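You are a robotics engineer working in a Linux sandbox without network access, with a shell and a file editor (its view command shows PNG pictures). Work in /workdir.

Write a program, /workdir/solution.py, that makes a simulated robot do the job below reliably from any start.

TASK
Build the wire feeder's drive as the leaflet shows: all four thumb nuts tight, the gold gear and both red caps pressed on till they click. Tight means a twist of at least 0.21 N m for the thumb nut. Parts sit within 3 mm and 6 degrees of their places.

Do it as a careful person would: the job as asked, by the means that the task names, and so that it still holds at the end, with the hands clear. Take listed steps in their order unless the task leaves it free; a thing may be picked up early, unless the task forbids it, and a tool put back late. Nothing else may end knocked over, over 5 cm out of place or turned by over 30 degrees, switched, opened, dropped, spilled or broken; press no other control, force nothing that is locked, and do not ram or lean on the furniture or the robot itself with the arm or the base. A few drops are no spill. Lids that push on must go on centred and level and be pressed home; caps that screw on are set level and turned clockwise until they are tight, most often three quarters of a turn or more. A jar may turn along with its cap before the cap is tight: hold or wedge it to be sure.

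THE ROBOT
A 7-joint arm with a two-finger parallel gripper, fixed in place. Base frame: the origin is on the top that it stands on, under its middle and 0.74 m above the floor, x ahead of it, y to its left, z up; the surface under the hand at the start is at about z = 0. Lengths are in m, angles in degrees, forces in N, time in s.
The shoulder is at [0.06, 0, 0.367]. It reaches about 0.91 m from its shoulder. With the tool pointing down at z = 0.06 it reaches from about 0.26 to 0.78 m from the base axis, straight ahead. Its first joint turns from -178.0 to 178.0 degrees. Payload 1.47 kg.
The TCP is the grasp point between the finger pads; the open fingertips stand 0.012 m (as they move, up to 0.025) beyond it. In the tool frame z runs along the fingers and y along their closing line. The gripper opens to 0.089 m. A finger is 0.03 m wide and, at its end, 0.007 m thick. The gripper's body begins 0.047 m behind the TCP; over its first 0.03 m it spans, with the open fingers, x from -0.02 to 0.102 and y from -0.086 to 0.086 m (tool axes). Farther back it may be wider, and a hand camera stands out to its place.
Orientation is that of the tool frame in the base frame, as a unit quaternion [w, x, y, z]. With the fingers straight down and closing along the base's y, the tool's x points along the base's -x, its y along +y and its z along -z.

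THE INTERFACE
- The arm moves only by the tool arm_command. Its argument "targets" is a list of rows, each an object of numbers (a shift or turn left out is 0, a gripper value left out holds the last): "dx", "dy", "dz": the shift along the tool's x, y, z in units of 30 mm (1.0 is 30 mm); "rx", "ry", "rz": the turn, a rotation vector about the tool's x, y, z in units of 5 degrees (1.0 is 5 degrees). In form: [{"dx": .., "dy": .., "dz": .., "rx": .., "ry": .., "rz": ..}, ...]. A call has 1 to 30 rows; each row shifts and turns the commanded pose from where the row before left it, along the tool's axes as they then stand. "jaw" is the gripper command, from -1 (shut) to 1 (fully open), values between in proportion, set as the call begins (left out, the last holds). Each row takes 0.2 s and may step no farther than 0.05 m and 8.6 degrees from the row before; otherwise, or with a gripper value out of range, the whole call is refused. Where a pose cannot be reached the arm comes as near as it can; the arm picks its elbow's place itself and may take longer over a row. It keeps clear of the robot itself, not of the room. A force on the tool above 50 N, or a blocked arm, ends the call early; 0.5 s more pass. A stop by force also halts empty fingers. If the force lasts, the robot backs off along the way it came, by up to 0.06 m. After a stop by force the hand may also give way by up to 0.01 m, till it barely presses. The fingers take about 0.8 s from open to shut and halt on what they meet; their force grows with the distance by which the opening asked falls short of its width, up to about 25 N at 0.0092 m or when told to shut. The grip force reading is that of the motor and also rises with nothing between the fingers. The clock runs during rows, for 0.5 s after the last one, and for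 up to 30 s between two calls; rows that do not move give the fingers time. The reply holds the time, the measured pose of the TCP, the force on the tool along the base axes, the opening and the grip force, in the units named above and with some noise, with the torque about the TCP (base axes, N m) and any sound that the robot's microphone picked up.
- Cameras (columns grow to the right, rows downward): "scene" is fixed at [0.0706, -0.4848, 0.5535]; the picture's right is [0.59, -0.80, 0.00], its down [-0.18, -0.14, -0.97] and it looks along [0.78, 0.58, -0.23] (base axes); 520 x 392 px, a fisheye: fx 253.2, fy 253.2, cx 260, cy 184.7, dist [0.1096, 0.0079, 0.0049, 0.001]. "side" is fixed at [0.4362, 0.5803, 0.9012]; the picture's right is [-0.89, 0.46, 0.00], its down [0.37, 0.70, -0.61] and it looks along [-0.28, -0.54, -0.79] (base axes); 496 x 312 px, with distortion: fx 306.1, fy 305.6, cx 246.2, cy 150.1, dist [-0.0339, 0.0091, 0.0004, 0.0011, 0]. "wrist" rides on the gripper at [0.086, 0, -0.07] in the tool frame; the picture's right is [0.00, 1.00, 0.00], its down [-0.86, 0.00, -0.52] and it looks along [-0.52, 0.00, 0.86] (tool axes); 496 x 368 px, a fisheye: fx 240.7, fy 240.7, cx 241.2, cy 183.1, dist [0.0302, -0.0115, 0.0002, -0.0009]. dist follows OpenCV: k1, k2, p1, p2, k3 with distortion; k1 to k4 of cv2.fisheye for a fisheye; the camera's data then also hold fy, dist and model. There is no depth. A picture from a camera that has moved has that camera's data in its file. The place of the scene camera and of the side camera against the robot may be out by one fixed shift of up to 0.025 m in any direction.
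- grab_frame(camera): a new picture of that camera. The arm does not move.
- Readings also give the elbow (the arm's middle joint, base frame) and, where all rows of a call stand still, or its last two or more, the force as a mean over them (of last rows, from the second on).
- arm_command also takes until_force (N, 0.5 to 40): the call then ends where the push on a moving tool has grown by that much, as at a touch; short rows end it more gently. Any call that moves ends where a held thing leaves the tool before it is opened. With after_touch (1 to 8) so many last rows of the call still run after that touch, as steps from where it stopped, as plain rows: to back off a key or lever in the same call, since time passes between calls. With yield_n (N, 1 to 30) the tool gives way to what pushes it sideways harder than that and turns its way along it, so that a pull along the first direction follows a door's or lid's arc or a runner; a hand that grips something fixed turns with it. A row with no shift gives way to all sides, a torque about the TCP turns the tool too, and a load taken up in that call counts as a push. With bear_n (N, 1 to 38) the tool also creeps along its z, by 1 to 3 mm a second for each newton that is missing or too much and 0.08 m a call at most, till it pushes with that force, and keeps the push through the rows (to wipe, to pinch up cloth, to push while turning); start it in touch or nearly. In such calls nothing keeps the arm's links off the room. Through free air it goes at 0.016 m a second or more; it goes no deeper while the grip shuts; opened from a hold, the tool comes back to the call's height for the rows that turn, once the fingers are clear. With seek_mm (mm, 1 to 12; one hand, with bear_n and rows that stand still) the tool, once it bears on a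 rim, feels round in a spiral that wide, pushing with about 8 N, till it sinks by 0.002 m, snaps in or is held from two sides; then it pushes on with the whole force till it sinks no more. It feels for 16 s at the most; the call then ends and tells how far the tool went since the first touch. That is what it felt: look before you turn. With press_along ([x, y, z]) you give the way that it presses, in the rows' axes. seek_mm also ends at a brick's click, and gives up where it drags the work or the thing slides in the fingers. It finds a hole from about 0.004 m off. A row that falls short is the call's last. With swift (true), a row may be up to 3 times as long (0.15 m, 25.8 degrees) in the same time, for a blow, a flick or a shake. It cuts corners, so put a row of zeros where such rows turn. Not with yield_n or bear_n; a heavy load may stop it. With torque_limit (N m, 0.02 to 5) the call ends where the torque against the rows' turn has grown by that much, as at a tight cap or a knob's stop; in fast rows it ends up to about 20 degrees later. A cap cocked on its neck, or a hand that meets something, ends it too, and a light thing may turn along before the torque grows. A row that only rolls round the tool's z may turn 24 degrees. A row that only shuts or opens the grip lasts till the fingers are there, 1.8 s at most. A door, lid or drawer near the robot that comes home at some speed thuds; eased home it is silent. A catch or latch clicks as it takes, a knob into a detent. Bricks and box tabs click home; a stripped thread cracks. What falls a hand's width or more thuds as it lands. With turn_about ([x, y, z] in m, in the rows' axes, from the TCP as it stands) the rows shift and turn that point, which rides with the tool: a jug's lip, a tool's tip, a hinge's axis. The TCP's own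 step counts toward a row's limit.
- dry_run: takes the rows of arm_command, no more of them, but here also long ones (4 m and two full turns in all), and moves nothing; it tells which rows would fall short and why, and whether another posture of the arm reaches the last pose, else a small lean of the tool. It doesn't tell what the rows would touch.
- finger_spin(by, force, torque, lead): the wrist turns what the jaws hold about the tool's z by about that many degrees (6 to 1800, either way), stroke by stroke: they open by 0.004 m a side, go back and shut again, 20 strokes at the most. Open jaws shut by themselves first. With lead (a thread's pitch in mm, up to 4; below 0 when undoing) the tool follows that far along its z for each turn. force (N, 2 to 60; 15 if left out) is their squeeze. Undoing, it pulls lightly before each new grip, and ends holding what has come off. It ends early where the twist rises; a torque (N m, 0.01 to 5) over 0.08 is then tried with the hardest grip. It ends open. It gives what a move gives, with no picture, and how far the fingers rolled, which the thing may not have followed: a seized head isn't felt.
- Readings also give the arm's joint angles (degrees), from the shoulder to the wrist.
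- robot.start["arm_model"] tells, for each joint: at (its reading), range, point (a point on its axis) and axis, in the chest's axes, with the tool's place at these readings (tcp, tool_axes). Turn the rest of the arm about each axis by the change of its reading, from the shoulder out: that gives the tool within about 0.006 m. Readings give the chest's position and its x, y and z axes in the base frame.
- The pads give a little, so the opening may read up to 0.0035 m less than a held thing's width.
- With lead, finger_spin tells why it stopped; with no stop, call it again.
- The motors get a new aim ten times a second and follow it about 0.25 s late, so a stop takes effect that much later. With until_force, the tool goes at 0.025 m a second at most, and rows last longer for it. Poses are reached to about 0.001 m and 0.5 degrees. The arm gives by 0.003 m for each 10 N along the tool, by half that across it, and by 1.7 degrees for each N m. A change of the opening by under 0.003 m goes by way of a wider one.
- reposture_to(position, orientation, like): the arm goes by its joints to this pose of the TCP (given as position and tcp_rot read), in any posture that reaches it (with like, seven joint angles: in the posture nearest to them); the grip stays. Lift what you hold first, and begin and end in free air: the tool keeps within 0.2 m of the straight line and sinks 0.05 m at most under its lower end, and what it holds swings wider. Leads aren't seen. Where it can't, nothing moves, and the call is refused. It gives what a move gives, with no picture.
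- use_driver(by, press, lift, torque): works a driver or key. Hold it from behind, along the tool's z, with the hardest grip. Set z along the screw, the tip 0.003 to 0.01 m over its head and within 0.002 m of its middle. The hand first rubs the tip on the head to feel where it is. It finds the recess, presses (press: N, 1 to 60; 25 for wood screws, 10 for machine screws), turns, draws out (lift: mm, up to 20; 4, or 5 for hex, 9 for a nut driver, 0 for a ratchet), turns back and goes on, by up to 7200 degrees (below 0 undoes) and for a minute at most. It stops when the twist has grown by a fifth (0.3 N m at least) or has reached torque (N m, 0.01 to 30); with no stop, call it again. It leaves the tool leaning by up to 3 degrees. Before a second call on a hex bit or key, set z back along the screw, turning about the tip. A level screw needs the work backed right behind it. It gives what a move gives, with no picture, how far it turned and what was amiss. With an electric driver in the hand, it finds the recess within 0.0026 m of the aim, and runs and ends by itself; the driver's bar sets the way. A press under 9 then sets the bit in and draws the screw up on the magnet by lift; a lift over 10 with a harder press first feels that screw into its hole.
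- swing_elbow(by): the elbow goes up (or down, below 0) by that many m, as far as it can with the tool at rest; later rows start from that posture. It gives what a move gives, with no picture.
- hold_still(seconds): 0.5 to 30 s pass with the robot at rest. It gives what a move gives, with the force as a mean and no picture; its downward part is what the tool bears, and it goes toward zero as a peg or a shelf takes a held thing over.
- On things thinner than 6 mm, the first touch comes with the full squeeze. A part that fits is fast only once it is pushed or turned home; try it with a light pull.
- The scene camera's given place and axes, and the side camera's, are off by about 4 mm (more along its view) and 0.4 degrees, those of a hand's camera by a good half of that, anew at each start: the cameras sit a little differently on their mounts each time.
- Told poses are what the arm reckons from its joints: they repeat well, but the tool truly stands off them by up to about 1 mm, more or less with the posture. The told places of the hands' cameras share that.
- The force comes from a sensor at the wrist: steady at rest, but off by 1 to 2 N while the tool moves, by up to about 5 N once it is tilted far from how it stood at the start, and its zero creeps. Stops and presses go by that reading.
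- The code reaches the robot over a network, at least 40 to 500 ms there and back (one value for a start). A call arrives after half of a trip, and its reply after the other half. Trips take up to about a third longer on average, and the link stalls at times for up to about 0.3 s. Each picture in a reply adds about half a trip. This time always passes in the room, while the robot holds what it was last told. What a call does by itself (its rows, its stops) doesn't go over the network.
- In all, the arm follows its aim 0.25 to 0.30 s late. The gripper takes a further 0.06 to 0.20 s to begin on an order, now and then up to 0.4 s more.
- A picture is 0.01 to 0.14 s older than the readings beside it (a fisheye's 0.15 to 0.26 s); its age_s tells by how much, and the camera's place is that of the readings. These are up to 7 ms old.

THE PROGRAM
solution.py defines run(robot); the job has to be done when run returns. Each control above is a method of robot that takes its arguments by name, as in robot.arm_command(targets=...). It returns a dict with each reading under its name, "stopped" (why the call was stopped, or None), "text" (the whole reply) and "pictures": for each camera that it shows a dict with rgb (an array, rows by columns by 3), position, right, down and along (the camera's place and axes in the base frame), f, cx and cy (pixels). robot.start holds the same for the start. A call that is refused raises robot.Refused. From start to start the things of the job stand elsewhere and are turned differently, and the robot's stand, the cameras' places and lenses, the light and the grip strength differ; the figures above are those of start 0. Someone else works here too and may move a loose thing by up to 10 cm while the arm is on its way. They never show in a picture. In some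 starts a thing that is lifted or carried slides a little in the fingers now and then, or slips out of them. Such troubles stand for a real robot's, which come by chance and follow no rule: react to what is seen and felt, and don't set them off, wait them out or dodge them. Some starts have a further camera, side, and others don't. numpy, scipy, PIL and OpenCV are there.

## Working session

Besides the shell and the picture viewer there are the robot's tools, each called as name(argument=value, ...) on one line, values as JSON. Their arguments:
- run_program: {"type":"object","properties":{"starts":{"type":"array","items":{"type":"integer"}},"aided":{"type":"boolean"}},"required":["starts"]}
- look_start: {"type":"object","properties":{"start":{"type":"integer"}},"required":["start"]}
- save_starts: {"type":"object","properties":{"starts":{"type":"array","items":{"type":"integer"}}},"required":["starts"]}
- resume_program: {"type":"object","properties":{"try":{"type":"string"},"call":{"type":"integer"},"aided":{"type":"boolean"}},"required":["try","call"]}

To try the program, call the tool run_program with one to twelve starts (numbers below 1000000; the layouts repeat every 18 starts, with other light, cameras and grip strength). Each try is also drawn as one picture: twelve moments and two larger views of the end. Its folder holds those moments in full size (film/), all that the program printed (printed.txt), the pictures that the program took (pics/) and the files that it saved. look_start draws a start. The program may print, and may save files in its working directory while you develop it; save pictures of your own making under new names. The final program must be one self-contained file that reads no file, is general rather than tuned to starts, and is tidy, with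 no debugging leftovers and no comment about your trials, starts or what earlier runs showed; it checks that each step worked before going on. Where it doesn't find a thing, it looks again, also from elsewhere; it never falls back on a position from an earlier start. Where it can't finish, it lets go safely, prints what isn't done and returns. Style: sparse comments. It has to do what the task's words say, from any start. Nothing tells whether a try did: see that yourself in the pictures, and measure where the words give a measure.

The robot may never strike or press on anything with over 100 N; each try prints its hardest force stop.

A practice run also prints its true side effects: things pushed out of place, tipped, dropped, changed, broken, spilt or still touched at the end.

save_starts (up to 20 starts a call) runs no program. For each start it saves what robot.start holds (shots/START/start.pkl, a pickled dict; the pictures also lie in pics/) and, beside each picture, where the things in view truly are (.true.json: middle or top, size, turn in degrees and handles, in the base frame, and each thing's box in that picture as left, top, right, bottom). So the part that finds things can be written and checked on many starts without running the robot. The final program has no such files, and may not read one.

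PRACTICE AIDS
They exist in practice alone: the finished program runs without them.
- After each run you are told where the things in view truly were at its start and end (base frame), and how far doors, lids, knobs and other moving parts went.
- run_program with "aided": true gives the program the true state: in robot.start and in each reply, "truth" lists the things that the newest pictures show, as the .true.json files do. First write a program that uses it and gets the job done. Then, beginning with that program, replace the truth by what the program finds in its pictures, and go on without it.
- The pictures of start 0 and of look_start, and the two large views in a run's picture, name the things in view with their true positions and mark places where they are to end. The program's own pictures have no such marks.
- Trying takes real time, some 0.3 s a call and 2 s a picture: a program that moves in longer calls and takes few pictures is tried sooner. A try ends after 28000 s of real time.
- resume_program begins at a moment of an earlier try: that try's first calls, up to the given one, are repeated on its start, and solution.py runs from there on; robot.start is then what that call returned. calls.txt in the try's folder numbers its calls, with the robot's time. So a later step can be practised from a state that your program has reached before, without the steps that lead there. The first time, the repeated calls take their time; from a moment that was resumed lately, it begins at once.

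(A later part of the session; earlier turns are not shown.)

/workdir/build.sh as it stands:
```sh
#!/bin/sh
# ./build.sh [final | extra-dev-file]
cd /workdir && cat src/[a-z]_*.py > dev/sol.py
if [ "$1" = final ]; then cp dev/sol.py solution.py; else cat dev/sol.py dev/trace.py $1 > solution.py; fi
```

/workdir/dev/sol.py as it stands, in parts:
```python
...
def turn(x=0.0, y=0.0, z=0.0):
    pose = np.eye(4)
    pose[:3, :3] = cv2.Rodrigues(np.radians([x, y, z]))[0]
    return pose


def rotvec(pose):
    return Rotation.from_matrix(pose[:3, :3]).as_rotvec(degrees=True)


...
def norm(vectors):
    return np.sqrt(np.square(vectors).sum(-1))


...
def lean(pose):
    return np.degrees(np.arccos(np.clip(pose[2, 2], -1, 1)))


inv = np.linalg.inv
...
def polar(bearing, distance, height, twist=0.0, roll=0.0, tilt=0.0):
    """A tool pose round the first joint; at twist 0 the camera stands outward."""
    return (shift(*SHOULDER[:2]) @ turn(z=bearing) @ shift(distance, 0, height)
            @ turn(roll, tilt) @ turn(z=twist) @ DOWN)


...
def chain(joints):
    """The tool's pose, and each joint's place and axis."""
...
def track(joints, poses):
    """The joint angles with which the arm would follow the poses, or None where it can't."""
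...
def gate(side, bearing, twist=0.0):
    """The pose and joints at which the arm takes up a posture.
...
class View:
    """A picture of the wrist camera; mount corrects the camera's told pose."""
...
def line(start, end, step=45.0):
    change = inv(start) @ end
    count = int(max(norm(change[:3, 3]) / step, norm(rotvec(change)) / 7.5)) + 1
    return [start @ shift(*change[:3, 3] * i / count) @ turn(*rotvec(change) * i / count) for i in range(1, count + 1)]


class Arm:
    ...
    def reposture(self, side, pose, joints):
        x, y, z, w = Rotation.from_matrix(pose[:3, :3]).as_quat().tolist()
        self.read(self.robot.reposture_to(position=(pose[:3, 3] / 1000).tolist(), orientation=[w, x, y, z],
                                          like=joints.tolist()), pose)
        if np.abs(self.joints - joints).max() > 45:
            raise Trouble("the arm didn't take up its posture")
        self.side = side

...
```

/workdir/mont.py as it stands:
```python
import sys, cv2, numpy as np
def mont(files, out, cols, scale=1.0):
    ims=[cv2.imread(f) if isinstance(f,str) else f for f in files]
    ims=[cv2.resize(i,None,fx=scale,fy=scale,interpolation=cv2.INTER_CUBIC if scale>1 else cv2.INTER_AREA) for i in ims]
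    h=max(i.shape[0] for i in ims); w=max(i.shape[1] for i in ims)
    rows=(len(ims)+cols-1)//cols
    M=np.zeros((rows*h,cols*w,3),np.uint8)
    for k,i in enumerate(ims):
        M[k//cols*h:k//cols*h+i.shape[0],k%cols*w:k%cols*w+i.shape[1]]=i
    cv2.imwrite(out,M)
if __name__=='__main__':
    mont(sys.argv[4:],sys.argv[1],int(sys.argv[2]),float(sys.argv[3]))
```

View /workdir/runs/013_start6/film.png

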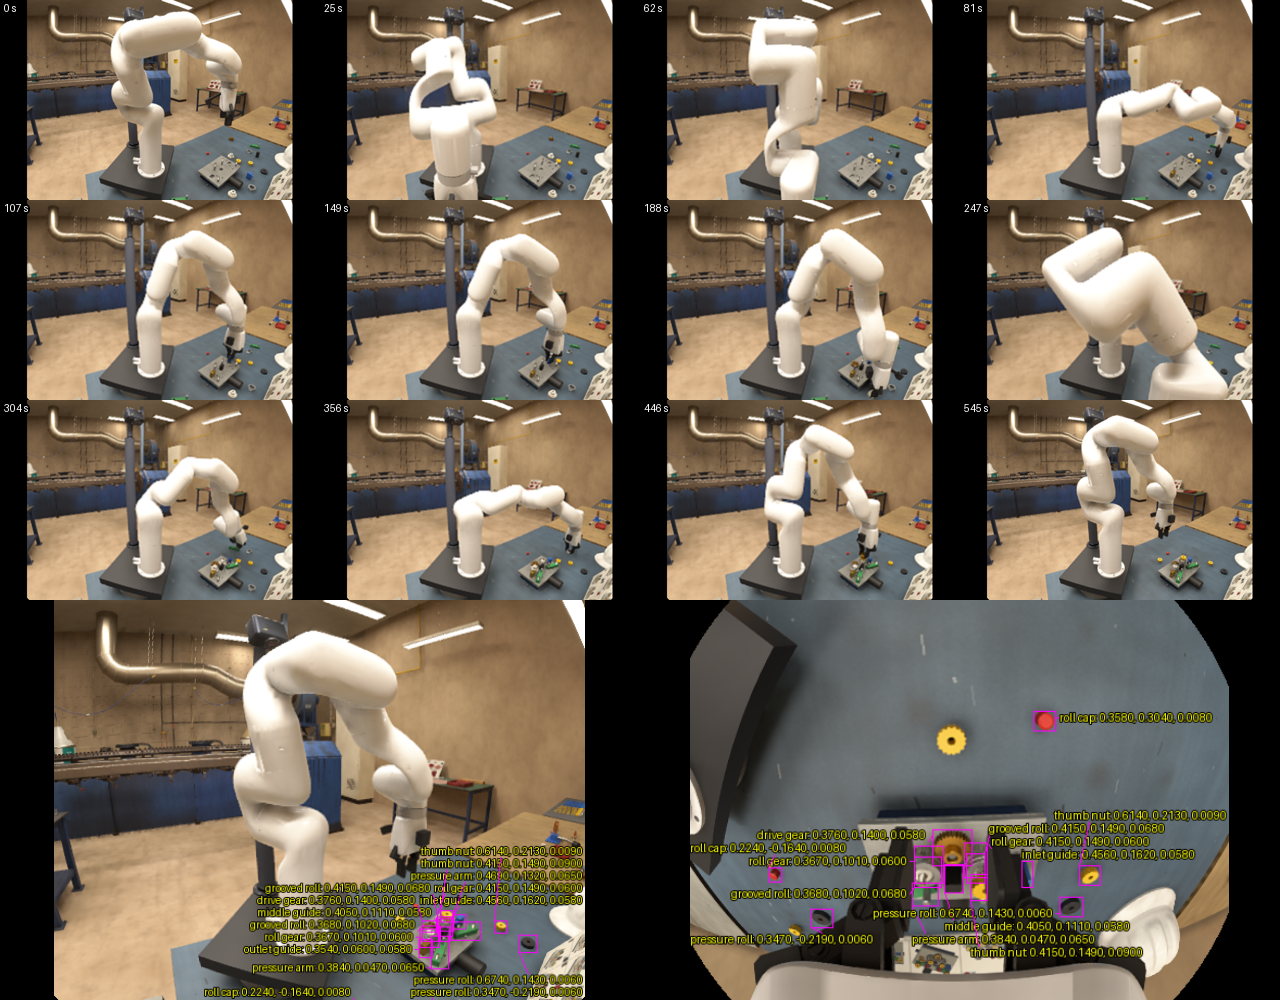

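```bash
cd /workdir && grep -v '^      ' runs/013_start6/out.txt | cut -c1-230 > /tmp/o6; grep -n TROUBLE /tmp/o6 | head -8; grep -B9 -A3 -m2 TROUBLE /tmp/o6; echo; grep -A28 -m1 'step 10' /tmp/o6; grep -E 'seated|load \[|plate shift' /tmp/o6 | cut -c1-90| head -40 | paste - - -
```

```text
85: 126.0 TROUBLE the inlet guide didn't go home
120: 160.8 TROUBLE the fingers didn't get the drive gear
308: 379.6 TROUBLE the thumb nut missed its stud
310: 380.6 TROUBLE the arm fell short of its aim
312: 381.5 TROUBLE the arm fell short of its aim
314: 382.7 TROUBLE the thumb nut slipped out of the fingers
334: 404.1 TROUBLE the thumb nut missed its stud
355: 426.7 TROUBLE the thumb nut missed its stud
 101.7 #54 arm 5 rz-0 {'until_force': 5} [558.6  94.4  47. ] F [0.0, 0.2, 0.3] Tz -0.01 gap 25.8/0.1 [-4, 38, 14, 118, -19, 27, -108]   
 102.8 #55 arm 1 rz0 {'jaw': -1.0} [558.6  94.3  47.1] F [0.0, 0.2, 0.1] Tz -0.01 gap 13.9/27.6 [-4, 38, 14, 118, -19, 27, -108]   
 106.9 #56 arm 17 rz87  [459.1 166.6 106. ] F [-0.1, 0.2, -0.4] Tz -0.01 gap 13.9/28.0 [11, 18, 11, 137, -9, 25, -16]   
 106.9 #57 pic 17
 106.9 load [0.7 0. ]
 106.9 goal [460.2 166.6  85.1] plate shift [1.75, 1.38, 0.04]
 108.8 #58 arm 4 rz-0 {'until_force': 5} [460.1 166.9  90.3] F [-0.4, 0.0, 1.1] Tz -0.02 gap 13.9/28.2 [11, 21, 10, 136, -10, 23, -15] stopped in row 4: the force on the tool changed by as much as was asked; the commanded pos  
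 108.8 touch at 5.2
 126.0 #59 arm 3 rz0 {'bear_n': 10, 'seek_mm': 3} [459.7 165.8  90. ] F [-2.5, 5.7, 6.2] Tz -0.16 gap 13.9/27.8 [8, 21, 12, 138, -9, 20, -20]   
 126.0 TROUBLE the inlet guide didn't go home
 128.2 #60 arm 8 rz5  [304.2 221.3  67.7] F [0.1, 0.1, -0.2] Tz -0.02 gap 13.9/28.1 [22, 15, 15, 156, -23, 11, 18]   
 130.0 #61 arm 3 rz-1 {'until_force': 4} [303.2 222.3  52.3] F [0.0, 0.2, 1.6] Tz -0.01 gap 13.9/27.8 [26, 18, 10, 155, -27, 8, 21] stopped in row 3: the force on the tool changed by as much as was asked; the commanded pos  
 131.4 #62 arm 1 rz0 {'jaw': -0.55} [303.2 222.3  52.2] F [0.1, 0.2, 0.0] Tz -0.01 gap 20.1/0.2 [26, 18, 10, 155, -27, 8, 21]   
--
 153.0 #75 arm 10 rz5 {'jaw': -0.28} [565.2 516.5  89.6] F [-0.1, 0.1, -0.2] Tz -0.03 gap 32.0/0.0 [38, 59, 12, 72, -19, 36, 17]   
 153.0 #76 pic 20
 153.0 found 0.0s 
 153.0 grip 0.5s drive gear [571.5 522.5  12. ] yaw -0 lean 0 sc 0.74 (array([ 45.6, 736. ,  41.5,  -5.6,  -1.5, -14.9]), np.float64(1.3), 'slanted')
 154.7 #77 arm 1 rz-0 {'jaw': -0.28} [565.5 516.8  89.7] F [0.1, 0.3, 0.2] Tz -0.03 gap 32.0/0.1 [38, 59, 12, 72, -19, 35, 17]   
 157.2 #78 arm 5 rz-0 {'until_force': 5} [576.1 525.3  42.3] F [0.4, 0.3, 0.5] Tz -0.03 gap 32.0/0.1 [39, 68, 11, 63, -19, 35, 16]   
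 158.4 #79 arm 1 rz0 {'jaw': -1.0} [575.9 525.1  42. ] F [0.4, 0.5, 0.2] Tz -0.03 gap 0.0/22.1 [39, 68, 11, 63, -19, 35, 16]   
 159.6 #80 arm 1 rz0 {'jaw': -0.28} [575.9 525.1  42. ] F [0.3, 0.4, 0.2] Tz -0.03 gap 32.0/0.0 [39, 68, 11, 63, -19, 35, 16]   
 160.8 #81 arm 2 rz-0  [564.9 517.3  89.3] F [0.3, 0.3, 0.4] Tz -0.03 gap 32.0/0.0 [38, 59, 12, 72, -19, 35, 17]   
 160.8 TROUBLE the fingers didn't get the drive gear
 160.8 ===== step 3 drive gear 0.0s [([24.0, 345.0, 85.0, 1.0], np.float64(-10.0))]
 163.4 #82 arm 6 rz-5 {'jaw': 1.0} [466.5 414.4 210. ] F [0.2, 0.5, 0.4] Tz -0.05 gap 88.7/0.1 [31, 18, 12, 128, -24, 4, 19]   
 163.4 #83 pic 21

 364.3 ===== step 10 thumb nut 0.1s [([23.0, 384.0, 102.0, 12.0], np.float64(-9.9))]
 364.3 grip 0.0s thumb nut [541.2 233.1   8.5] yaw -0 lean 0 sc 0.83 (array([ 25.8, 534.7,  28.2,   4.1,  -0. ,  -0. ]), np.float64(-9.8), '')
 366.5 #188 arm 7 rz-45 {'jaw': -0.08} [540.5 233.4  77.5] F [0.4, -0.4, -0.5] Tz -0.02 gap 41.1/0.2 [46, 38, -20, 112, 21, 34, -18]   
 366.5 #189 pic 38
 366.5 found 0.1s 
 366.5 grip 0.0s thumb nut [541.4 230.6   8.5] yaw 0 lean 0 sc 0.79 (array([ 25.6, 533.8,  28.2,   4.4,  -0. ,  -0. ]), np.float64(-9.8), '')
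 368.0 #190 arm 1 rz-0 {'jaw': -0.08} [541.2 231.   79.2] F [0.3, -0.5, -0.4] Tz -0.02 gap 41.1/0.1 [45, 37, -20, 112, 22, 34, -19]   
 370.7 #191 arm 6 rz-0 {'until_force': 5} [541.7 230.8  28.3] F [0.3, -0.3, -0.2] Tz -0.01 gap 41.1/0.1 [42, 44, -16, 110, 24, 29, -21]   
 371.8 #192 arm 1 rz0 {'jaw': -1.0} [541.6 230.9  28.4] F [0.5, -0.5, -0.2] Tz -0.01 gap 28.6/27.9 [42, 44, -16, 110, 24, 29, -21]   
 374.8 #193 arm 8 rz-5  [415.2 149.6 129.6] F [0.5, -0.4, -0.3] Tz -0.02 gap 28.6/28.2 [52, 8, -27, 146, 9, 26, -19]   
 374.8 #194 pic 39
 374.8 load [1.1 0. ]
 374.8 goal [413.6 148.3 102.2] plate shift [0.08, -0.33, -0.18]
 377.9 #195 arm 11 rz-150 {'jaw': -1.0} [414.9 149.6 129.9] F [-0.1, -0.5, 0.2] Tz -0.02 gap 28.6/27.4 [36, 8, -13, 147, 3, 26, -165]   
 379.6 #196 arm 4 rz0 {'until_force': 5} [415.7 149.5 110.4] F [0.5, -0.3, 0.4] Tz 0.01 gap 28.6/28.3 [35, 11, -12, 146, 5, 22, -166] stopped in row 4: the force on the tool changed by as much as was asked; the commanded pos  
 379.6 touch at 8.2
 379.6 TROUBLE the thumb nut missed its stud
 380.6 #197 arm 11 rz53  [414.6 149.5 113. ] F [0.1, -0.4, 0.5] Tz -0.01 gap 28.6/27.8 [35, 11, -11, 147, 5, 23, -166] stopped in row 2: the force on the tool passed its limit at 50 N (the readings are from af  
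 380.6 TROUBLE the arm fell short of its aim
 381.5 #198 arm 11 rz53  [413.6 149.3 115.4] F [0.6, -0.3, -0.6] Tz -0.03 gap 28.6/28.0 [35, 10, -11, 147, 5, 23, -166] stopped in row 2: the force on the tool passed its limit at 50 N (the readings are from af  
 381.5 TROUBLE the arm fell short of its aim
 382.7 #199 arm 11 rz53  [410.6 154.6 140.8] F [0.8, -0.7, -0.2] Tz -0.02 gap 0.0/15.2 [36, 5, -12, 147, 2, 27, -159] stopped in row 3: the held thing left the tool; the commanded pose is now the measured one  
 382.7 TROUBLE the thumb nut slipped out of the fingers
 382.7 ===== step 10 thumb nut 0.1s [([23.0, 384.0, 102.0, 12.0], np.float64(-9.9))]
 387.9 #200 arm 23 rz158 {'jaw': 1.0} [438.5 167.5 209.6] F [0.4, -0.6, -0.4] Tz -0.02 gap 88.4/0.0 [35, 0, -12, 139, 0, 41, 0]   
 387.9 #201 pic 40
 387.9 found 0.0s 
 387.9 grip 0.0s thumb nut [367.1 -90.8   8.5] yaw 0 lean 0 sc 0.67 (array([-16.5, 320.2,  28.2,  -3.5,  -0. ,   0. ]), np.float64(-9.8), '')
 391.1 #202 arm 10 rz44 {'jaw': -0.08} [368.  -91.7  78.1] F [0.4, -0.4, -0.3] Tz -0.01 gap 40.8/0.2 [15, 12, -26, 158, 25, 13, -15]   
  69.5 load [-1.2  0. ]	  69.5 goal [350.3  56.1  84.6] plate shift [0.3, -0.33, -0.03]	  71.6 seated [ 0.2  0.4 -0.1]
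  86.7 load [-1.7  0. ]	  86.7 goal [406.5 112.6  85.8] plate shift [0.33, -0.13, 0.26]	  92.8 seated [-1.5 -0.9  0.2]
 106.9 load [0.7 0. ]	 106.9 goal [460.2 166.6  85.1] plate shift [1.75, 1.38, 0.04]	 141.3 load [-1.3 -0. ]
 141.3 goal [461.2 166.8  85.3] plate shift [0.92, -0.29, 0.49]	 147.7 seated [-2.8 -1.  -0.6]	 174.9 load [-0.3  0. ]
 174.9 goal [375.9 140.   84.8] plate shift [0.74, -0.12, 0.1]	 180.5 seated [-1.1  0.1 -0.3]	 191.9 load [0.2 0. ]
 191.9 goal [414.3 148.8  88.9] plate shift [0.52, -0.15, 0.23]	 195.4 seated [-0.3  0.1 -0.2]	 207.2 load [0.5 0. ]
 207.2 goal [366.4 100.3  89.7] plate shift [0.05, -0.74, 0.79]	 221.0 seated [-0.1  0.5 -1. ]	 272.0 load [-1.3  0. ]
 272.0 goal [490.3 140.7  75.6] plate shift [0.4, -0.53, 0.79]	 282.9 seated [-0.6  1.2 -0.5]	 320.5 load [-0.6  0. ]
 320.5 goal [375.9  27.8  73.3] plate shift [0.64, 0.01, -1.28]	 326.9 seated [-0.7 -0.3  2.9]	 342.0 load [0.8 0. ]
 342.0 goal [415.4 148.   89.4] plate shift [0.93, -0.01, 0.98]	 344.9 seated [-0.7  0.1 -1.1]	 359.5 load [1. 0.]
 359.5 goal [366.2 101.2  88.2] plate shift [0.98, 0.04, -0.06]	 362.3 seated [ 0.3  0.5 -0.2]	 374.8 load [1.1 0. ]
 374.8 goal [413.6 148.3 102.2] plate shift [0.08, -0.33, -0.18]	 400.0 load [-0.3  0. ]	 400.0 goal [414.8 148.8 101.1] plate shift [-0.18, -0.84, -0.14]
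 422.6 load [ 0.5 -0. ]	 422.6 goal [413.4 148.3 101.8] plate shift [-0.11, -0.39, -0.12]	 446.1 load [-0.6 -0. ]
 446.1 goal [413.2 148.5 102. ] plate shift [-0.95, -0.64, -0.02]		
```

```bash
cd /workdir && grep -E ' rep |REFUSED' -B1 runs/013_start2/out.txt | grep -v '^   ' | cut -c1-150 | head -30; echo; grep -E ' rep |REFUSED' -B1 /tmp/o6 | cut -c1-150 | tail -22; ls runs/013_start6; grep -c . runs/013_start6/calls.txt
```

```text
--
  23.0 #13 arm 8 rz-2  [303.9 -89.1 170.7] F [0.2, -0.2, -0.1] Tz 0.01 gap 88.9/0.1 [-48, -28, 34, 169, 26, 38, -18]   
  24.7 #14 rep 0 rz0  [304.5 -88.7 169.5] F [0.0, 0.0, 0.2] Tz 0.02 gap 88.9/0.0 [-20, -24, 0, 170, 0, 34, 0]   
--
 235.6 #105 arm 6 rz-2 {'jaw': -0.28} [305.  -89.  170.6] F [0.5, -0.2, -0.2] Tz 0.01 gap 31.5/0.1 [-30, -25, 12, 170, 9, 35, -51]   
 240.0 #106 rep 0 rz0  [ 369.6 -113.2  254.7] F [0.5, -0.1, -0.2] Tz 0.0 gap 31.5/0.1 [46, 61, -102, 128, -120, -81, 72]   
--
 253.3 #112 arm 14 rz84  [ 370.7 -112.7  255.4] F [0.4, 0.0, -0.9] Tz 0.01 gap 20.1/21.8 [46, 64, -103, 129, -118, -83, 160]   
 253.3 REFUSED reposture_to it found no way there; nothing moved {'position': [0.3043200814043362, -0.08892523726467387, 0.17], 'orientation': [5.1642
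 257.0 #114 arm 12 rz-90  [ 370.9 -112.5  255. ] F [0.3, 0.2, -1.2] Tz 0.0 gap 20.1/21.9 [49, 42, -94, 126, -134, -67, 86]   
 258.4 #115 rep 0 rz0  [ 370.3 -113.2  255.2] F [0.5, -0.1, -0.9] Tz 0.01 gap 20.1/21.7 [46, 61, -102, 128, -120, -81, 72]   
 258.4 REFUSED reposture_to it found no way there; nothing moved {'position': [0.3043200814043362, -0.08892523726467387, 0.17], 'orientation': [5.9780
 260.1 #117 arm 2 rz-0  [ 370.3 -112.7  255.1] F [0.5, -0.1, -1.1] Tz 0.01 gap 20.1/21.4 [47, 58, -101, 128, -122, -78, 74]   
 260.1 REFUSED reposture_to it found no way there; nothing moved {'position': [0.3043200814043362, -0.08892523726467387, 0.17], 'orientation': [5.9780
 261.4 #119 arm 1 rz-0  [ 370.2 -112.8  255.2] F [0.4, -0.1, -1.1] Tz 0.01 gap 20.1/22.3 [47, 58, -101, 128, -122, -78, 74]   
 261.4 REFUSED reposture_to it found no way there; nothing moved {'position': [0.3043200814043362, -0.08892523726467387, 0.17], 'orientation': [5.9780
 263.0 #121 arm 2 rz-0  [ 370.2 -112.9  255.2] F [0.5, -0.1, -1.0] Tz 0.01 gap 20.1/22.1 [47, 58, -101, 128, -122, -78, 74]   
 263.0 REFUSED reposture_to it found no way there; nothing moved {'position': [0.3043200814043362, -0.08892523726467387, 0.17], 'orientation': [5.9780
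 264.6 #123 arm 2 rz-0  [ 370.3 -112.9  254.9] F [0.6, 0.0, -0.8] Tz 0.0 gap 20.1/22.3 [47, 58, -101, 128, -122, -78, 74]   
 264.6 REFUSED reposture_to it found no way there; nothing moved {'position': [0.3043200814043362, -0.08892523726467387, 0.17], 'orientation': [5.9780
 266.1 #125 arm 1 rz-0  [ 370.3 -112.9  254.9] F [0.4, 0.1, -1.0] Tz 0.0 gap 20.1/21.7 [47, 58, -101, 128, -122, -78, 74]   
 266.1 REFUSED reposture_to it found no way there; nothing moved {'position': [0.3043200814043362, -0.08892523726467387, 0.17], 'orientation': [5.9780
 267.5 #127 arm 1 rz-0  [ 370.3 -112.6  254.3] F [0.4, 0.2, -1.2] Tz 0.0 gap 20.1/21.8 [47, 58, -101, 128, -122, -78, 73]   
 267.5 REFUSED reposture_to it found no way there; nothing moved {'position': [0.3043200814043362, -0.08892523726467387, 0.17], 'orientation': [5.9780
 269.1 #129 arm 2 rz0  [ 370.4 -112.6  255. ] F [0.4, 0.1, -0.9] Tz 0.0 gap 20.1/22.2 [47, 58, -101, 128, -122, -78, 73]   
 269.1 REFUSED reposture_to it found no way there; nothing moved {'position': [0.3043200814043362, -0.08892523726467387, 0.17], 'orientation': [5.9780
 270.5 #131 arm 1 rz0  [ 369.2 -112.5  254.7] F [0.6, 0.1, -1.0] Tz 0.01 gap 20.1/21.2 [47, 58, -101, 129, -122, -78, 74]   
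 270.5 REFUSED reposture_to it found no way there; nothing moved {'position': [0.3043200814043362, -0.08892523726467387, 0.17], 'orientation': [5.9780
 272.1 #133 arm 2 rz-0  [ 369.7 -113.3  254.8] F [0.4, -0.2, -0.8] Tz 0.01 gap 20.1/21.5 [47, 58, -101, 128, -122, -78, 74]   
 272.1 REFUSED reposture_to it found no way there; nothing moved {'position': [0.3043200814043362, -0.08892523726467387, 0.17], 'orientation': [5.9780

   1.2 #1 arm 3 rz0 {'jaw': 1.0} [387.9 140.7 410.6] F [0.0, -0.3, 0.1] Tz -0.01 gap 88.7/0.1 [73, -32, -38, 126, -20, 81, -138]   
   4.7 #2 rep 0 rz0  [427.7 157.6 409.9] F [-0.2, 0.2, 0.2] Tz 0.0 gap 88.7/0.0 [24, -15, 0, 119, 0, 76, 0]   
--
  24.6 #19 arm 11 rz14  [ 105.7 -256.4  170.4] F [0.0, 0.1, -0.3] Tz -0.01 gap 88.7/0.0 [-42, -32, -46, 168, -35, 41, 25]   
  26.2 #20 rep 0 rz0  [ 105.4 -255.9  169.6] F [-0.1, 0.0, 0.0] Tz -0.01 gap 88.7/0.1 [-79, -24, -2, 170, -1, 34, 1]   
--
 224.8 #116 arm 4 rz19 {'jaw': -0.5} [319.   -0.2 169.3] F [-0.1, 0.3, -0.2] Tz -0.01 gap 21.8/0.1 [-6, -25, 7, 170, 6, 34, -1]   
 227.9 #117 rep 0 rz0  [390.2  -0.1 255.7] F [0.3, -0.2, -0.5] Tz -0.02 gap 21.8/0.1 [-66, 62, 102, 129, 120, -81, -113]   
--
 233.6 #120 arm 7 rz0 {'jaw': -0.5} [ 359.2 -114.3  190.3] F [0.5, 0.1, -0.1] Tz -0.01 gap 21.8/0.1 [-83, 32, 78, 130, 138, -50, -134]   
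 235.5 #121 rep 0 rz0  [ 370.5 -112.7  255.6] F [0.3, -0.1, -0.3] Tz -0.02 gap 21.8/0.0 [-86, 61, 102, 129, 120, -81, -73]   
--
 252.8 #130 arm 3 rz0 {'jaw': -0.28} [ 264.7 -247.7  189.8] F [0.0, 0.1, -0.2] Tz -0.02 gap 32.0/0.1 [-112, 32, 78, 131, 138, -50, -130]   
 254.8 #131 rep 0 rz0  [ 224.8 -285.9  255.3] F [0.6, 0.0, 0.0] Tz -0.02 gap 32.0/0.1 [-126, 62, 102, 128, 120, -81, -72]   
 258.3 #132 rep 0 rz0  [ 189.9 -225.6  169.8] F [0.4, 0.0, -0.2] Tz -0.01 gap 32.0/0.0 [-60, -24, -1, 170, 0, 34, 45]   
--
 298.2 #151 arm 2 rz0  [736.3 389.1 190.6] F [0.6, 0.3, -0.2] Tz -0.03 gap 9.9/28.5 [6, 61, 38, 68, -47, 33, 17]   
 301.0 #152 rep 0 rz0  [259.6 166.9 170.3] F [0.6, 0.1, -1.0] Tz -0.02 gap 9.9/27.9 [39, -24, 1, 170, 0, 35, -3]   
calls.txt
film
film.png
log.pkl
out.txt
pics
printed.txt
solution.py
293
```

```bash
cd /workdir && sed -n '/#75 /,/#92 /p' runs/013_start6/out.txt | cut -c1-200; grep -m1 ' plate ' runs/013_start6/out.txt; cat > dev/e1.py <<'E'
from tl import *
def load(run):
    L=pickle.load(open(f'runs/{run}/log.pkl','rb')); V=[]
    for l in L['views']:
        v=View(l['pic'],l['tool'],l['gap'],L['mount']); v.truth=l['truth'] or []; v.l=l; V.append(v)
    return L,V
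if __name__=='__main__':
  for run in sys.argv[1:]:
    L,V=load(run)
    for i,v in enumerate(V[:32]):
        rel=inv(v.tool)@v.told
        print(i,v.l['pic'].get('age_s'),rel[:3,3],end=' | ' if i%3<2 else '\n')
    print()
E
OPENBLAS_NUM_THREADS=1 python3 dev/e1.py 013_start6; sed -n 186,192p runs/013_start6/calls.txt | cut -c1-150
```

```text
 153.0 #75 arm 10 rz5 {'jaw': -0.28} [565.2 516.5  89.6] F [-0.1, 0.1, -0.2] Tz -0.03 gap 32.0/0.0 [38, 59, 12, 72, -19, 36, 17]   
 153.0 #76 pic 20
 153.0 found 0.0s 
         drive gear [571.5 522.5  12. ] yaw -0 lean 0 sc 0.74
 153.0 grip 0.5s drive gear [571.5 522.5  12. ] yaw -0 lean 0 sc 0.74 (array([ 45.6, 736. ,  41.5,  -5.6,  -1.5, -14.9]), np.float64(1.3), 'slanted')
 154.7 #77 arm 1 rz-0 {'jaw': -0.28} [565.5 516.8  89.7] F [0.1, 0.3, 0.2] Tz -0.03 gap 32.0/0.1 [38, 59, 12, 72, -19, 35, 17]   
 157.2 #78 arm 5 rz-0 {'until_force': 5} [576.1 525.3  42.3] F [0.4, 0.3, 0.5] Tz -0.03 gap 32.0/0.1 [39, 68, 11, 63, -19, 35, 16]   
 158.4 #79 arm 1 rz0 {'jaw': -1.0} [575.9 525.1  42. ] F [0.4, 0.5, 0.2] Tz -0.03 gap 0.0/22.1 [39, 68, 11, 63, -19, 35, 16]   
 159.6 #80 arm 1 rz0 {'jaw': -0.28} [575.9 525.1  42. ] F [0.3, 0.4, 0.2] Tz -0.03 gap 32.0/0.0 [39, 68, 11, 63, -19, 35, 16]   
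 160.8 #81 arm 2 rz-0  [564.9 517.3  89.3] F [0.3, 0.3, 0.4] Tz -0.03 gap 32.0/0.0 [38, 59, 12, 72, -19, 35, 17]   
 160.8 TROUBLE the fingers didn't get the drive gear
 160.8 ===== step 3 drive gear 0.0s [([24.0, 345.0, 85.0, 1.0], np.float64(-10.0))]
 163.4 #82 arm 6 rz-5 {'jaw': 1.0} [466.5 414.4 210. ] F [0.2, 0.5, 0.4] Tz -0.05 gap 88.7/0.1 [31, 18, 12, 128, -24, 4, 19]   
 163.4 #83 pic 21
 163.4 found 0.1s 
         drive gear [502.2 470.4  12. ] yaw -0 lean 0 sc 0.64 
         grooved roll [659.3 351.3   6. ] yaw 0 lean 0 sc 0.78
 163.4 grip 0.0s drive gear [502.2 470.4  12. ] yaw -0 lean 0 sc 0.64 (array([ 46.8, 645.7,  38.9,   3.2,  -0. ,  -0. ]), np.float64(-10.0), '')
 166.3 #84 arm 6 rz-4 {'jaw': -0.28} [502.2 470.3  89. ] F [0.1, 0.1, 0.1] Tz -0.02 gap 31.6/0.1 [35, 53, 16, 80, -18, 49, 7]   
 166.3 #85 pic 22
 166.3 found 0.0s 
         drive gear [503.1 470.4  12. ] yaw -0 lean 0 sc 0.72
 166.3 grip 0.0s drive gear [503.1 470.4  12. ] yaw -0 lean 0 sc 0.72 (array([ 46.7, 646.2,  38.9,   3.3,  -0. ,  -0. ]), np.float64(-10.0), '')
 167.6 #86 arm 1 rz0 {'jaw': -0.28} [503.1 470.2  89.3] F [-0.2, 0.3, -0.1] Tz -0.02 gap 31.6/0.1 [34, 54, 17, 79, -18, 50, 6]   
 170.3 #87 arm 6 rz0 {'until_force': 5} [503.3 470.   38.7] F [0.0, 0.0, 0.0] Tz -0.02 gap 31.6/0.2 [36, 60, 15, 77, -19, 46, 7]   
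 171.7 #88 arm 1 rz0 {'jaw': -1.0} [503.2 470.1  38.7] F [0.0, 0.1, 0.1] Tz -0.02 gap 19.7/28.4 [36, 60, 15, 77, -19, 46, 7]   
 174.9 #89 arm 13 rz25  [375.4 139.4 118.3] F [0.4, 0.2, -1.8] Tz -0.01 gap 19.7/28.2 [6, 4, 17, 155, -3, 21, 1]   
 174.9 #90 pic 23
 174.9 load [-0.3  0. ]
 174.9 goal [375.9 140.   84.8] plate shift [0.74, -0.12, 0.1]
 176.8 #91 arm 5 rz-0 {'until_force': 5} [375.7 139.5 103.2] F [-0.8, 1.2, -0.7] Tz -0.01 gap 19.7/28.3 [6, 8, 16, 155, -6, 18, 3] stopped in row 4: the force on the tool changed by as much as was ask
 176.8 touch at 18.4
 180.5 #92 arm 3 rz0 {'bear_n': 10, 'seek_mm': 3} [374.8 140.1  84.5] F [-0.8, 1.2, -0.1] Tz -0.08 gap 19.7/27.9 [8, 12, 13, 154, -11, 14, 7] stopped in row 3: it sank and bears again, or is held from
  48.6 plate [404.3 110.9  46. ] -134.93 mount [ 1.6 -0.5 -0.7] [-0.12, -0.08, -0.28]
0 0.242 [ 85.4   -0.06 -71.14] | 1 0.243 [ 85.17  -0.38 -70.61] | 2 0.233 [ 85.16   0.04 -71.13]
3 0.244 [ 85.1    0.54 -70.64] | 4 0.237 [ 85.22   0.43 -70.85] | 5 0.248 [ 85.62   0.52 -70.7 ]
6 0.239 [ 86.12   0.81 -70.8 ] | 7 0.239 [ 86.15   0.66 -70.66] | 8 0.249 [ 86.47   0.59 -70.7 ]
9 0.236 [ 85.11   0.76 -70.72] | 10 0.238 [ 85.64  -0.68 -70.8 ] | 11 0.249 [ 86.05   0.37 -70.83]
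12 0.25 [ 86.04  -0.33 -70.5 ] | 13 0.252 [ 84.73  -0.08 -70.51] | 14 0.23 [ 85.44  -0.79 -71.  ]
15 0.229 [ 84.55   0.09 -71.03] | 16 0.225 [ 85.73  -1.41 -70.19] | 17 0.252 [ 84.86   0.27 -70.82]
18 0.239 [ 84.55  -0.09 -70.73] | 19 0.233 [ 84.5   -0.05 -71.05] | 20 0.226 [ 85.4    0.44 -71.18]
21 0.25 [ 85.36   0.07 -70.96] | 22 0.246 [ 84.81  -0.02 -71.11] | 23 0.238 [ 84.55   0.23 -70.6 ]
24 0.225 [ 85.46   0.81 -70.87] | 25 0.256 [ 85.1    0.2  -70.86] | 26 0.237 [ 84.72   0.02 -70.76]
27 0.229 [ 84.89   0.82 -70.17] | 28 0.239 [ 85.47   0.83 -70.87] | 29 0.236 [ 85.84  -0.39 -70.91]
30 0.238 [ 85.2    0.23 -70.73] | 31 0.235 [ 85.63   0.5  -71.59] | 
186 363.3 s arm_command
187 364.3 s arm_command
188 366.5 s arm_command
189 366.6 s grab_frame
190 368.0 s arm_command
191 370.7 s arm_command
192 371.8 s arm_command
```

```bash
cd /workdir && cat > dev/e2.py <<'E'
from tl import *
np.set_printoptions(precision=0)
def info(a,b):
    P=np.array([chain(q)[0] for q in np.linspace(a,b,21)]); p=P[:,:3,3]
    d=(p[-1]-p[0]); t=np.clip((p-p[0])@d/(d@d),0,1)
    return 'sink %.0f dev %.0f/%.0f tilt %.0f minz %.0f at %s'%(min(p[0,2],p[-1,2])-p[:,2].min(),norm(p-np.linspace(p[0],p[-1],21)).max(),norm(p-p[0]-t[:,None]*d).max(),max(180-lean(x) for x in P),p[:,2].min(),p[p[:,2].argmin()])
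for rs,zs in ((330,255),(330,320),(400,255),(400,330),(260,255)):
  a=track(gate(1,-20,45)[1],[polar(-20,rs,zs,45)])
  if not a: continue
  for r,z in ((260,170),(280,230),(330,255),(330,330),(420,250)):
    b=track([-20,-24,0,170,0,34,-45],line(polar(-20,260,170,45),polar(-20,r,z,45)))[-1]
    print(rs,zs,a[-1],r,z,info(a[-1],b))
E
OPENBLAS_NUM_THREADS=1 python3 dev/e2.py
```

```text
330 255 [  46.   63. -103.  129. -119.  -82.   71.] 260 170 sink 18 dev 167/160 tilt 31 minz 152 at [ 467. -187.  152.]
330 255 [  46.   63. -103.  129. -119.  -82.   71.] 280 230 sink 58 dev 191/175 tilt 33 minz 172 at [ 483. -197.  172.]
330 255 [  46.   63. -103.  129. -119.  -82.   71.] 330 255 sink 81 dev 202/202 tilt 34 minz 174 at [ 499. -212.  174.]
330 255 [  46.   63. -103.  129. -119.  -82.   71.] 330 330 sink 65 dev 235/226 tilt 38 minz 190 at [ 489. -201.  190.]
330 255 [  46.   63. -103.  129. -119.  -82.   71.] 420 250 sink 82 dev 205/172 tilt 36 minz 168 at [ 522. -227.  168.]
330 320 [  46.   60. -110.  122. -125.  -89.   74.] 260 170 sink 0 dev 195/193 tilt 37 minz 170 at [304. -89. 170.]
330 320 [  46.   60. -110.  122. -125.  -89.   74.] 280 230 sink 13 dev 217/213 tilt 39 minz 217 at [ 508. -236.  217.]
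330 320 [  46.   60. -110.  122. -125.  -89.   74.] 330 255 sink 34 dev 227/220 tilt 40 minz 221 at [ 524. -245.  221.]
330 320 [  46.   60. -110.  122. -125.  -89.   74.] 330 330 sink 78 dev 259/258 tilt 43 minz 242 at [ 519. -236.  242.]
330 320 [  46.   60. -110.  122. -125.  -89.   74.] 420 250 sink 33 dev 228/189 tilt 41 minz 217 at [ 551. -259.  217.]
400 255 [  35.   65.  -95.  111. -115.  -85.   78.] 260 170 sink 0 dev 191/141 tilt 39 minz 170 at [304. -89. 170.]
400 255 [  35.   65.  -95.  111. -115.  -85.   78.] 280 230 sink 15 dev 213/163 tilt 41 minz 215 at [ 518. -191.  215.]
400 255 [  35.   65.  -95.  111. -115.  -85.   78.] 330 255 sink 42 dev 220/189 tilt 43 minz 213 at [ 527. -196.  213.]
400 255 [  35.   65.  -95.  111. -115.  -85.   78.] 330 330 sink 31 dev 250/220 tilt 46 minz 224 at [ 517. -189.  224.]
400 255 [  35.   65.  -95.  111. -115.  -85.   78.] 420 250 sink 47 dev 217/209 tilt 43 minz 203 at [ 559. -214.  203.]
260 255 [  56.   62. -112.  144. -124.  -79.   65.] 260 170 sink 51 dev 157/135 tilt 23 minz 119 at [ 410. -157.  119.]
260 255 [  56.   62. -112.  144. -124.  -79.   65.] 280 230 sink 94 dev 183/168 tilt 25 minz 136 at [ 423. -177.  136.]
260 255 [  56.   62. -112.  144. -124.  -79.   65.] 330 255 sink 115 dev 197/173 tilt 27 minz 140 at [ 441. -200.  140.]
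260 255 [  56.   62. -112.  144. -124.  -79.   65.] 330 330 sink 97 dev 233/230 tilt 31 minz 158 at [ 450. -213.  158.]
260 255 [  56.   62. -112.  144. -124.  -79.   65.] 420 250 sink 110 dev 204/159 tilt 31 minz 140 at [ 478. -240.  140.]
```

```bash
cd /workdir && cat > dev/t1.py <<'E'
def DEV(job):
    arm = job.arm
    a = arm.joints.copy(); b = gate(0, -20, 45)[1]
    def hop(q):
        try:
            arm.reposture(0, chain(q)[0], q); return True
        except job.troubles as e:
            return False
    here = 0
    for n in (2, 3, 4, 6, 2, 3, 1, 1):
        target = 1 - round(here); ok = []
        for f in np.linspace(here, target, n + 1)[1:]:
            q = a + (b - a) * f
            ok.append((round(f, 2), round(180 - lean(chain(q)[0])), hop(q)))
            if not ok[-1][2]: break
            here = f
        print(n, [(float(x), int(y), z) for x, y, z in ok])
E
./build.sh dev/t1.py
```

```text
(no output)
```

resume_program(try="013_start2", call=114)

```text
start 2: the program ran to its end; ended at 285 s after 20 calls; force stops 0; side effects: feed arm is still touched; picture: runs/014_start2/film.png
truly, at the start (base frame, m): inlet guide middle [0.622, 0.155, 0.02], turned -63.0 degrees; middle guide middle [0.515, 0.135, 0.02], turned -131.0 degrees; outlet guide middle [0.313, -0.311, 0.02], turned 11.0 degrees; roll gear middle [0.531, 0.217, 0.014], turned 86.0 degrees; grooved roll middle [0.67, 0.354, 0.006], turned -25.0 degrees; pressure arm middle [0.356, -0.142, 0.019], turned 70.0 degrees; pressure roll middle [0.278, 0.163, 0.006], turned -50.0 degrees; roll gear middle [0.291, -0.39, 0.014], turned 14.0 degrees; grooved roll middle [0.425, -0.163, 0.006], turned -130.0 degrees; pressure arm middle [0.218, -0.122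, 0.019], turned -161.0 degrees; pressure roll middle [-0.044, -0.22, 0.006], turned 86.0 degrees; drive gear middle [0.642, 0.254, 0.012], turned -77.0 degrees; roll cap middle [0.555, 0.07, 0.008], turned 163.0 degrees; thumb nut middle [0.515, 0.041, 0.009], turned -24.0 degrees; thumb nut middle [0.327, 0.222, 0.009], turned 62.0 degrees; roll cap middle [0.083, -0.226, 0.008], turned 36.0 degrees
truly, at the end (base frame, m): inlet guide middle [0.421, 0.056, 0.058], turned -135.0 degrees; middle guide middle [0.37, 0.005, 0.058], turned -135.0 degrees; outlet guide middle [0.319, -0.046, 0.058], turned -135.0 degrees; roll gear middle [0.38, 0.043, 0.06], turned 77.0 degrees; grooved roll middle [0.67, 0.354, 0.006], turned -25.0 degrees; pressure arm middle [0.434, 0.026, 0.065], turned -157.0 degrees; pressure roll middle [0.278, 0.163, 0.006], turned -50.0 degrees; roll gear middle [0.331, -0.005, 0.06], turned 70.0 degrees; grooved roll middle [0.425, -0.163, 0.006], turned -130.0 degrees; pressure arm middle [0.421, -0.183, 0.144], turned -162.0 degrees; pressure roll middle [-0.044, -0.22, 0.006], turned 86.0 degrees; drive gear middle [0.341, 0.034, 0.058], turned -92.0 degrees; roll cap middle [0.555, 0.07, 0.008], turned 163.0 degrees; thumb nut middle [0.515, 0.041, 0.009], turned -24.0 degrees; thumb nut middle [0.327, 0.222, 0.009], turned 62.0 degrees; roll cap middle [0.083, -0.226, 0.008], turned 36.0 degrees
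2 [(0.5, 30, True), (1.0, 0, False)]
3 [(0.67, 23, True), (0.83, 12, True), (1.0, 0, True)]
4 [(0.75, 18, True), (0.5, 30, True), (0.25, 25, True), (0.0, 0, True)]
6 [(0.17, 18, True), (0.33, 29, True), (0.5, 30, True), (0.67, 23, True), (0.83, 12, True), (1.0, 0, True)]
2 [(0.5, 30, False)]
3 [(0.67, 23, True), (0.33, 29, False)]
1 [(0.0, 0, False)]
1 [(0.0, 0, False)]
sim 284 s, real 28 s, 20 calls
```

```bash
cd /workdir && cut -c1-150 runs/014_start2/out.txt | head -22; cat > dev/e3.py <<'E'
from tl import *
np.set_printoptions(precision=0)
a=np.array([46,61,-102,128,-120,-81,72.]); b=gate(0,-20,45)[1]
for f,g,ok in ((0,.5,1),(.5,1,0),(.5,.667,1),(1,.75,1),(.75,.5,1),(.5,.25,1),(.25,0,1),(1,.667,1),(.667,.333,0),(.667,0,0),(0,1,0)):
    P=np.array([chain(a+(b-a)*t)[0] for t in np.linspace(f,g,21)]); p=P[:,:3,3]
    d=(p[-1]-p[0]); t=np.clip((p-p[0])@d/(d@d),0,1); rv=rotvec(inv(P[0])@P[-1])
    print(f,g,ok,'len %.0f sink %.0f dev %.0f/%.0f'%(norm(d),min(p[0,2],p[-1,2])-p[:,2].min(),norm(p-np.linspace(p[0],p[-1],21)).max(),norm(p-p[0]-t[:,None]*d).max()),
      'rotdev %.0f'%max(norm(rotvec(inv(P[0]@turn(*rv*i/20))@x)) for i,x in enumerate(P)),'tiltdev %.0f'%max(lean(inv(P[0]@turn(*rv*i/20))@x) for i,x in enumerate(P)),'z',p[::5,2],p[0],p[-1])
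E
OPENBLAS_NUM_THREADS=1 python3 dev/e3.py
```

```text
 261.0 #1 rep 0 rz0  [ 469.4 -184.2  155.2] F [1.1, -0.1, 0.3] Tz -0.03 gap 20.1/22.3 [11, 18, -49, 149, -60, -23, 13]   
 261.0 REFUSED reposture_to it found no way there; nothing moved {'position': [0.3043160715311035, -0.08892377779017395, 0.16999569934816655], 'orient
 262.8 #3 rep 0 rz0  [ 438.1 -174.   159.9] F [1.2, -0.4, 0.4] Tz -0.03 gap 20.1/21.8 [2, 4, -34, 156, -43, -4, -3]   
 264.5 #4 rep 0 rz0  [ 378.7 -138.4  166.4] F [0.9, -0.1, -0.1] Tz -0.02 gap 20.1/22.1 [-9, -10, -17, 163, -20, 15, -26]   
 265.9 #5 rep 0 rz0  [304.7 -88.5 170.5] F [0.7, 0.1, -0.6] Tz 0.0 gap 20.1/23.0 [-19, -24, -1, 170, -1, 34, -44]   
 267.5 #6 rep 0 rz0  [ 411.  -159.4  162.5] F [0.4, 0.4, -0.6] Tz -0.04 gap 20.1/22.0 [-5, -3, -24, 160, -29, 5, -16]   
 269.1 #7 rep 0 rz0  [ 469.6 -183.9  156. ] F [0.9, 0.1, 0.5] Tz -0.06 gap 20.1/21.9 [12, 17, -49, 150, -58, -22, 11]   
 271.0 #8 rep 0 rz0  [ 450.8 -157.1  170.8] F [1.1, 0.1, 0.3] Tz -0.02 gap 20.1/22.2 [30, 41, -77, 139, -89, -53, 42]   
 272.8 #9 rep 0 rz0  [ 369.8 -113.2  255.2] F [0.5, 0.5, -0.9] Tz 0.0 gap 20.1/21.8 [46, 60, -101, 128, -121, -80, 73]   
 274.2 #10 rep 0 rz0  [ 427.1 -144.4  188.8] F [1.4, 0.2, 0.2] Tz -0.01 gap 20.1/21.6 [35, 48, -86, 136, -99, -62, 52]   
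 275.7 #11 rep 0 rz0  [ 466.6 -168.7  160.9] F [1.3, 0.4, 0.5] Tz -0.06 gap 20.1/21.7 [22, 30, -65, 142, -81, -40, 32]   
 277.2 #12 rep 0 rz0  [ 469.9 -183.7  154.9] F [0.8, -0.2, 0.5] Tz -0.03 gap 20.1/21.9 [11, 18, -49, 150, -57, -23, 11]   
 278.6 #13 rep 0 rz0  [ 436.9 -173.   158.6] F [-0.3, 1.1, -0.4] Tz -0.04 gap 20.1/21.5 [1, 4, -34, 156, -42, -4, -4]   
 280.0 #14 rep 0 rz0  [ 379.5 -139.   166.6] F [0.5, 0.1, -0.8] Tz -0.02 gap 20.1/22.0 [-10, -10, -16, 163, -20, 16, -26]   
 281.4 #15 rep 0 rz0  [304.4 -89.  169.7] F [0.4, 0.2, -0.7] Tz 0.01 gap 20.1/21.7 [-19, -24, -1, 170, -1, 34, -44]   
 281.4 REFUSED reposture_to it found no way there; nothing moved {'position': [0.4697832702408316, -0.1838284979247949, 0.15535971440306146], 'orienta
 283.6 #17 rep 0 rz0  [ 439.6 -175.1  160.8] F [1.8, -1.8, 1.1] Tz 0.02 gap 20.1/21.7 [-2, 4, -30, 156, -43, -4, -3]   
 283.6 REFUSED reposture_to it found no way there; nothing moved {'position': [0.4665525458282409, -0.16899376211796652, 0.16079314430243932], 'orient
 283.6 REFUSED reposture_to it found no way there; nothing moved {'position': [0.36997196439004043, -0.11289850778261346, 0.2549845937607244], 'orient
 283.6 REFUSED reposture_to it found no way there; nothing moved {'position': [0.36997196439004043, -0.11289850778261346, 0.2549845937607244], 'orient
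0 0.5 1 len 158 sink 0 dev 47/14 rotdev 12 tiltdev 12 z [257. 203. 173. 160. 157.] [ 372. -113.  257.] [ 472. -185.  157.]
0.5 1 0 len 193 sink 0 dev 34/9 rotdev 7 tiltdev 5 z [157. 160. 164. 169. 170.] [ 472. -185.  157.] [304. -89. 170.]
0.5 0.667 1 len 34 sink 0 dev 5/2 rotdev 1 tiltdev 1 z [157. 158. 158. 160. 161.] [ 472. -185.  157.] [ 439. -175.  161.]
1 0.75 1 len 129 sink 0 dev 5/2 rotdev 1 tiltdev 1 z [170. 170. 169. 167. 164.] [304. -89. 170.] [ 412. -160.  164.]
0.75 0.5 1 len 65 sink 0 dev 11/4 rotdev 2 tiltdev 2 z [164. 162. 160. 158. 157.] [ 412. -160.  164.] [ 472. -185.  157.]
0.5 0.25 1 len 36 sink 0 dev 12/7 rotdev 3 tiltdev 3 z [157. 158. 160. 165. 173.] [ 472. -185.  157.] [ 453. -157.  173.]
0.25 0 1 len 125 sink 0 dev 13/6 rotdev 4 tiltdev 3 z [173. 185. 203. 227. 257.] [ 453. -157.  173.] [ 372. -113.  257.]
1 0.667 1 len 160 sink 0 dev 11/3 rotdev 2 tiltdev 2 z [170. 170. 167. 164. 161.] [304. -89. 170.] [ 439. -175.  161.]
0.667 0.333 0 len 30 sink 3 dev 22/16 rotdev 5 tiltdev 5 z [161. 158. 157. 159. 163.] [ 439. -175.  161.] [ 469. -170.  163.]
0.667 0 0 len 132 sink 3 dev 82/37 rotdev 19 tiltdev 19 z [161. 157. 163. 190. 257.] [ 439. -175.  161.] [ 372. -113.  257.]
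0 1 0 len 113 sink 13 dev 167/159 rotdev 32 tiltdev 31 z [257. 173. 157. 164. 170.] [ 372. -113.  257.] [304. -89. 170.]
```

```bash
cd /workdir && cat > dev/e3.py <<'E'
from tl import *
np.set_printoptions(precision=0)
a=np.array([49,42,-94,126,-134,-67,86.]); a=np.array([46,61,-102,128,-120,-81,72.]); b=gate(0,-20,45)[1]
ang=lambda u,v:np.degrees(np.arccos(np.clip(u@v,-1,1)))
for f,g,ok in ((0,.5,1),(.5,1,0),(1,.5,0),(.5,.667,1),(1,.75,1),(.75,.5,1),(.5,.25,1),(.25,0,1),(1,.667,1),(.667,.333,0),(.667,0,0),(0,1,0)):
    P=np.array([chain(a+(b-a)*t)[0] for t in np.linspace(f,g,21)])
    print(f,g,ok,'up-in-tool %.1f'%max(ang(P[0,2,:3],x[2,:3]) for x in P),'z %.1f'%max(ang(P[0,:3,2],x[:3,2]) for x in P),'rot %.1f'%max(norm(rotvec(inv(P[0])@x)) for x in P),
      'excess %.1f'%max(ang(P[0,2,:3],x[2,:3])+ang(P[-1,2,:3],x[2,:3])-ang(P[0,2,:3],P[-1,2,:3]) for x in P))
E
OPENBLAS_NUM_THREADS=1 python3 dev/e3.py; grep -h REFUSED runs/0*/out.txt | grep -v 013 | cut -c1-90 | sed 's/^ *[0-9.]* //' | sort | uniq -c | sort -rn | head -5
```

```text
0 0.5 1 up-in-tool 31.2 z 31.2 rot 31.8 excess 2.9
0.5 1 0 up-in-tool 30.5 z 30.5 rot 31.5 excess 0.9
1 0.5 0 up-in-tool 30.5 z 30.5 rot 31.5 excess 0.9
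0.5 0.667 1 up-in-tool 7.6 z 8.1 rot 8.2 excess 0.1
1 0.75 1 up-in-tool 18.5 z 18.5 rot 20.5 excess 0.1
0.75 0.5 1 up-in-tool 12.9 z 13.1 rot 13.1 excess 0.2
0.5 0.25 1 up-in-tool 7.6 z 11.0 rot 12.8 excess 1.4
0.25 0 1 up-in-tool 25.3 z 25.3 rot 25.3 excess 0.4
1 0.667 1 up-in-tool 23.7 z 23.7 rot 25.7 excess 0.3
0.667 0.333 0 up-in-tool 9.1 z 11.8 rot 13.2 excess 3.1
0.667 0 0 up-in-tool 23.7 z 23.7 rot 25.8 excess 16.4
0 1 0 up-in-tool 31.2 z 31.2 rot 31.8 excess 62.3
     13 REFUSED reposture_to it found no way there; nothing moved {'position': [0.304320081
      2 REFUSED reposture_to it found no way there; nothing moved {'position': [0.369971964
      1 REFUSED reposture_to it found no way there; nothing moved {'position': [0.469783270
      1 REFUSED reposture_to it found no way there; nothing moved {'position': [0.466552545
      1 REFUSED reposture_to it found no way there; nothing moved {'position': [0.304316071
```

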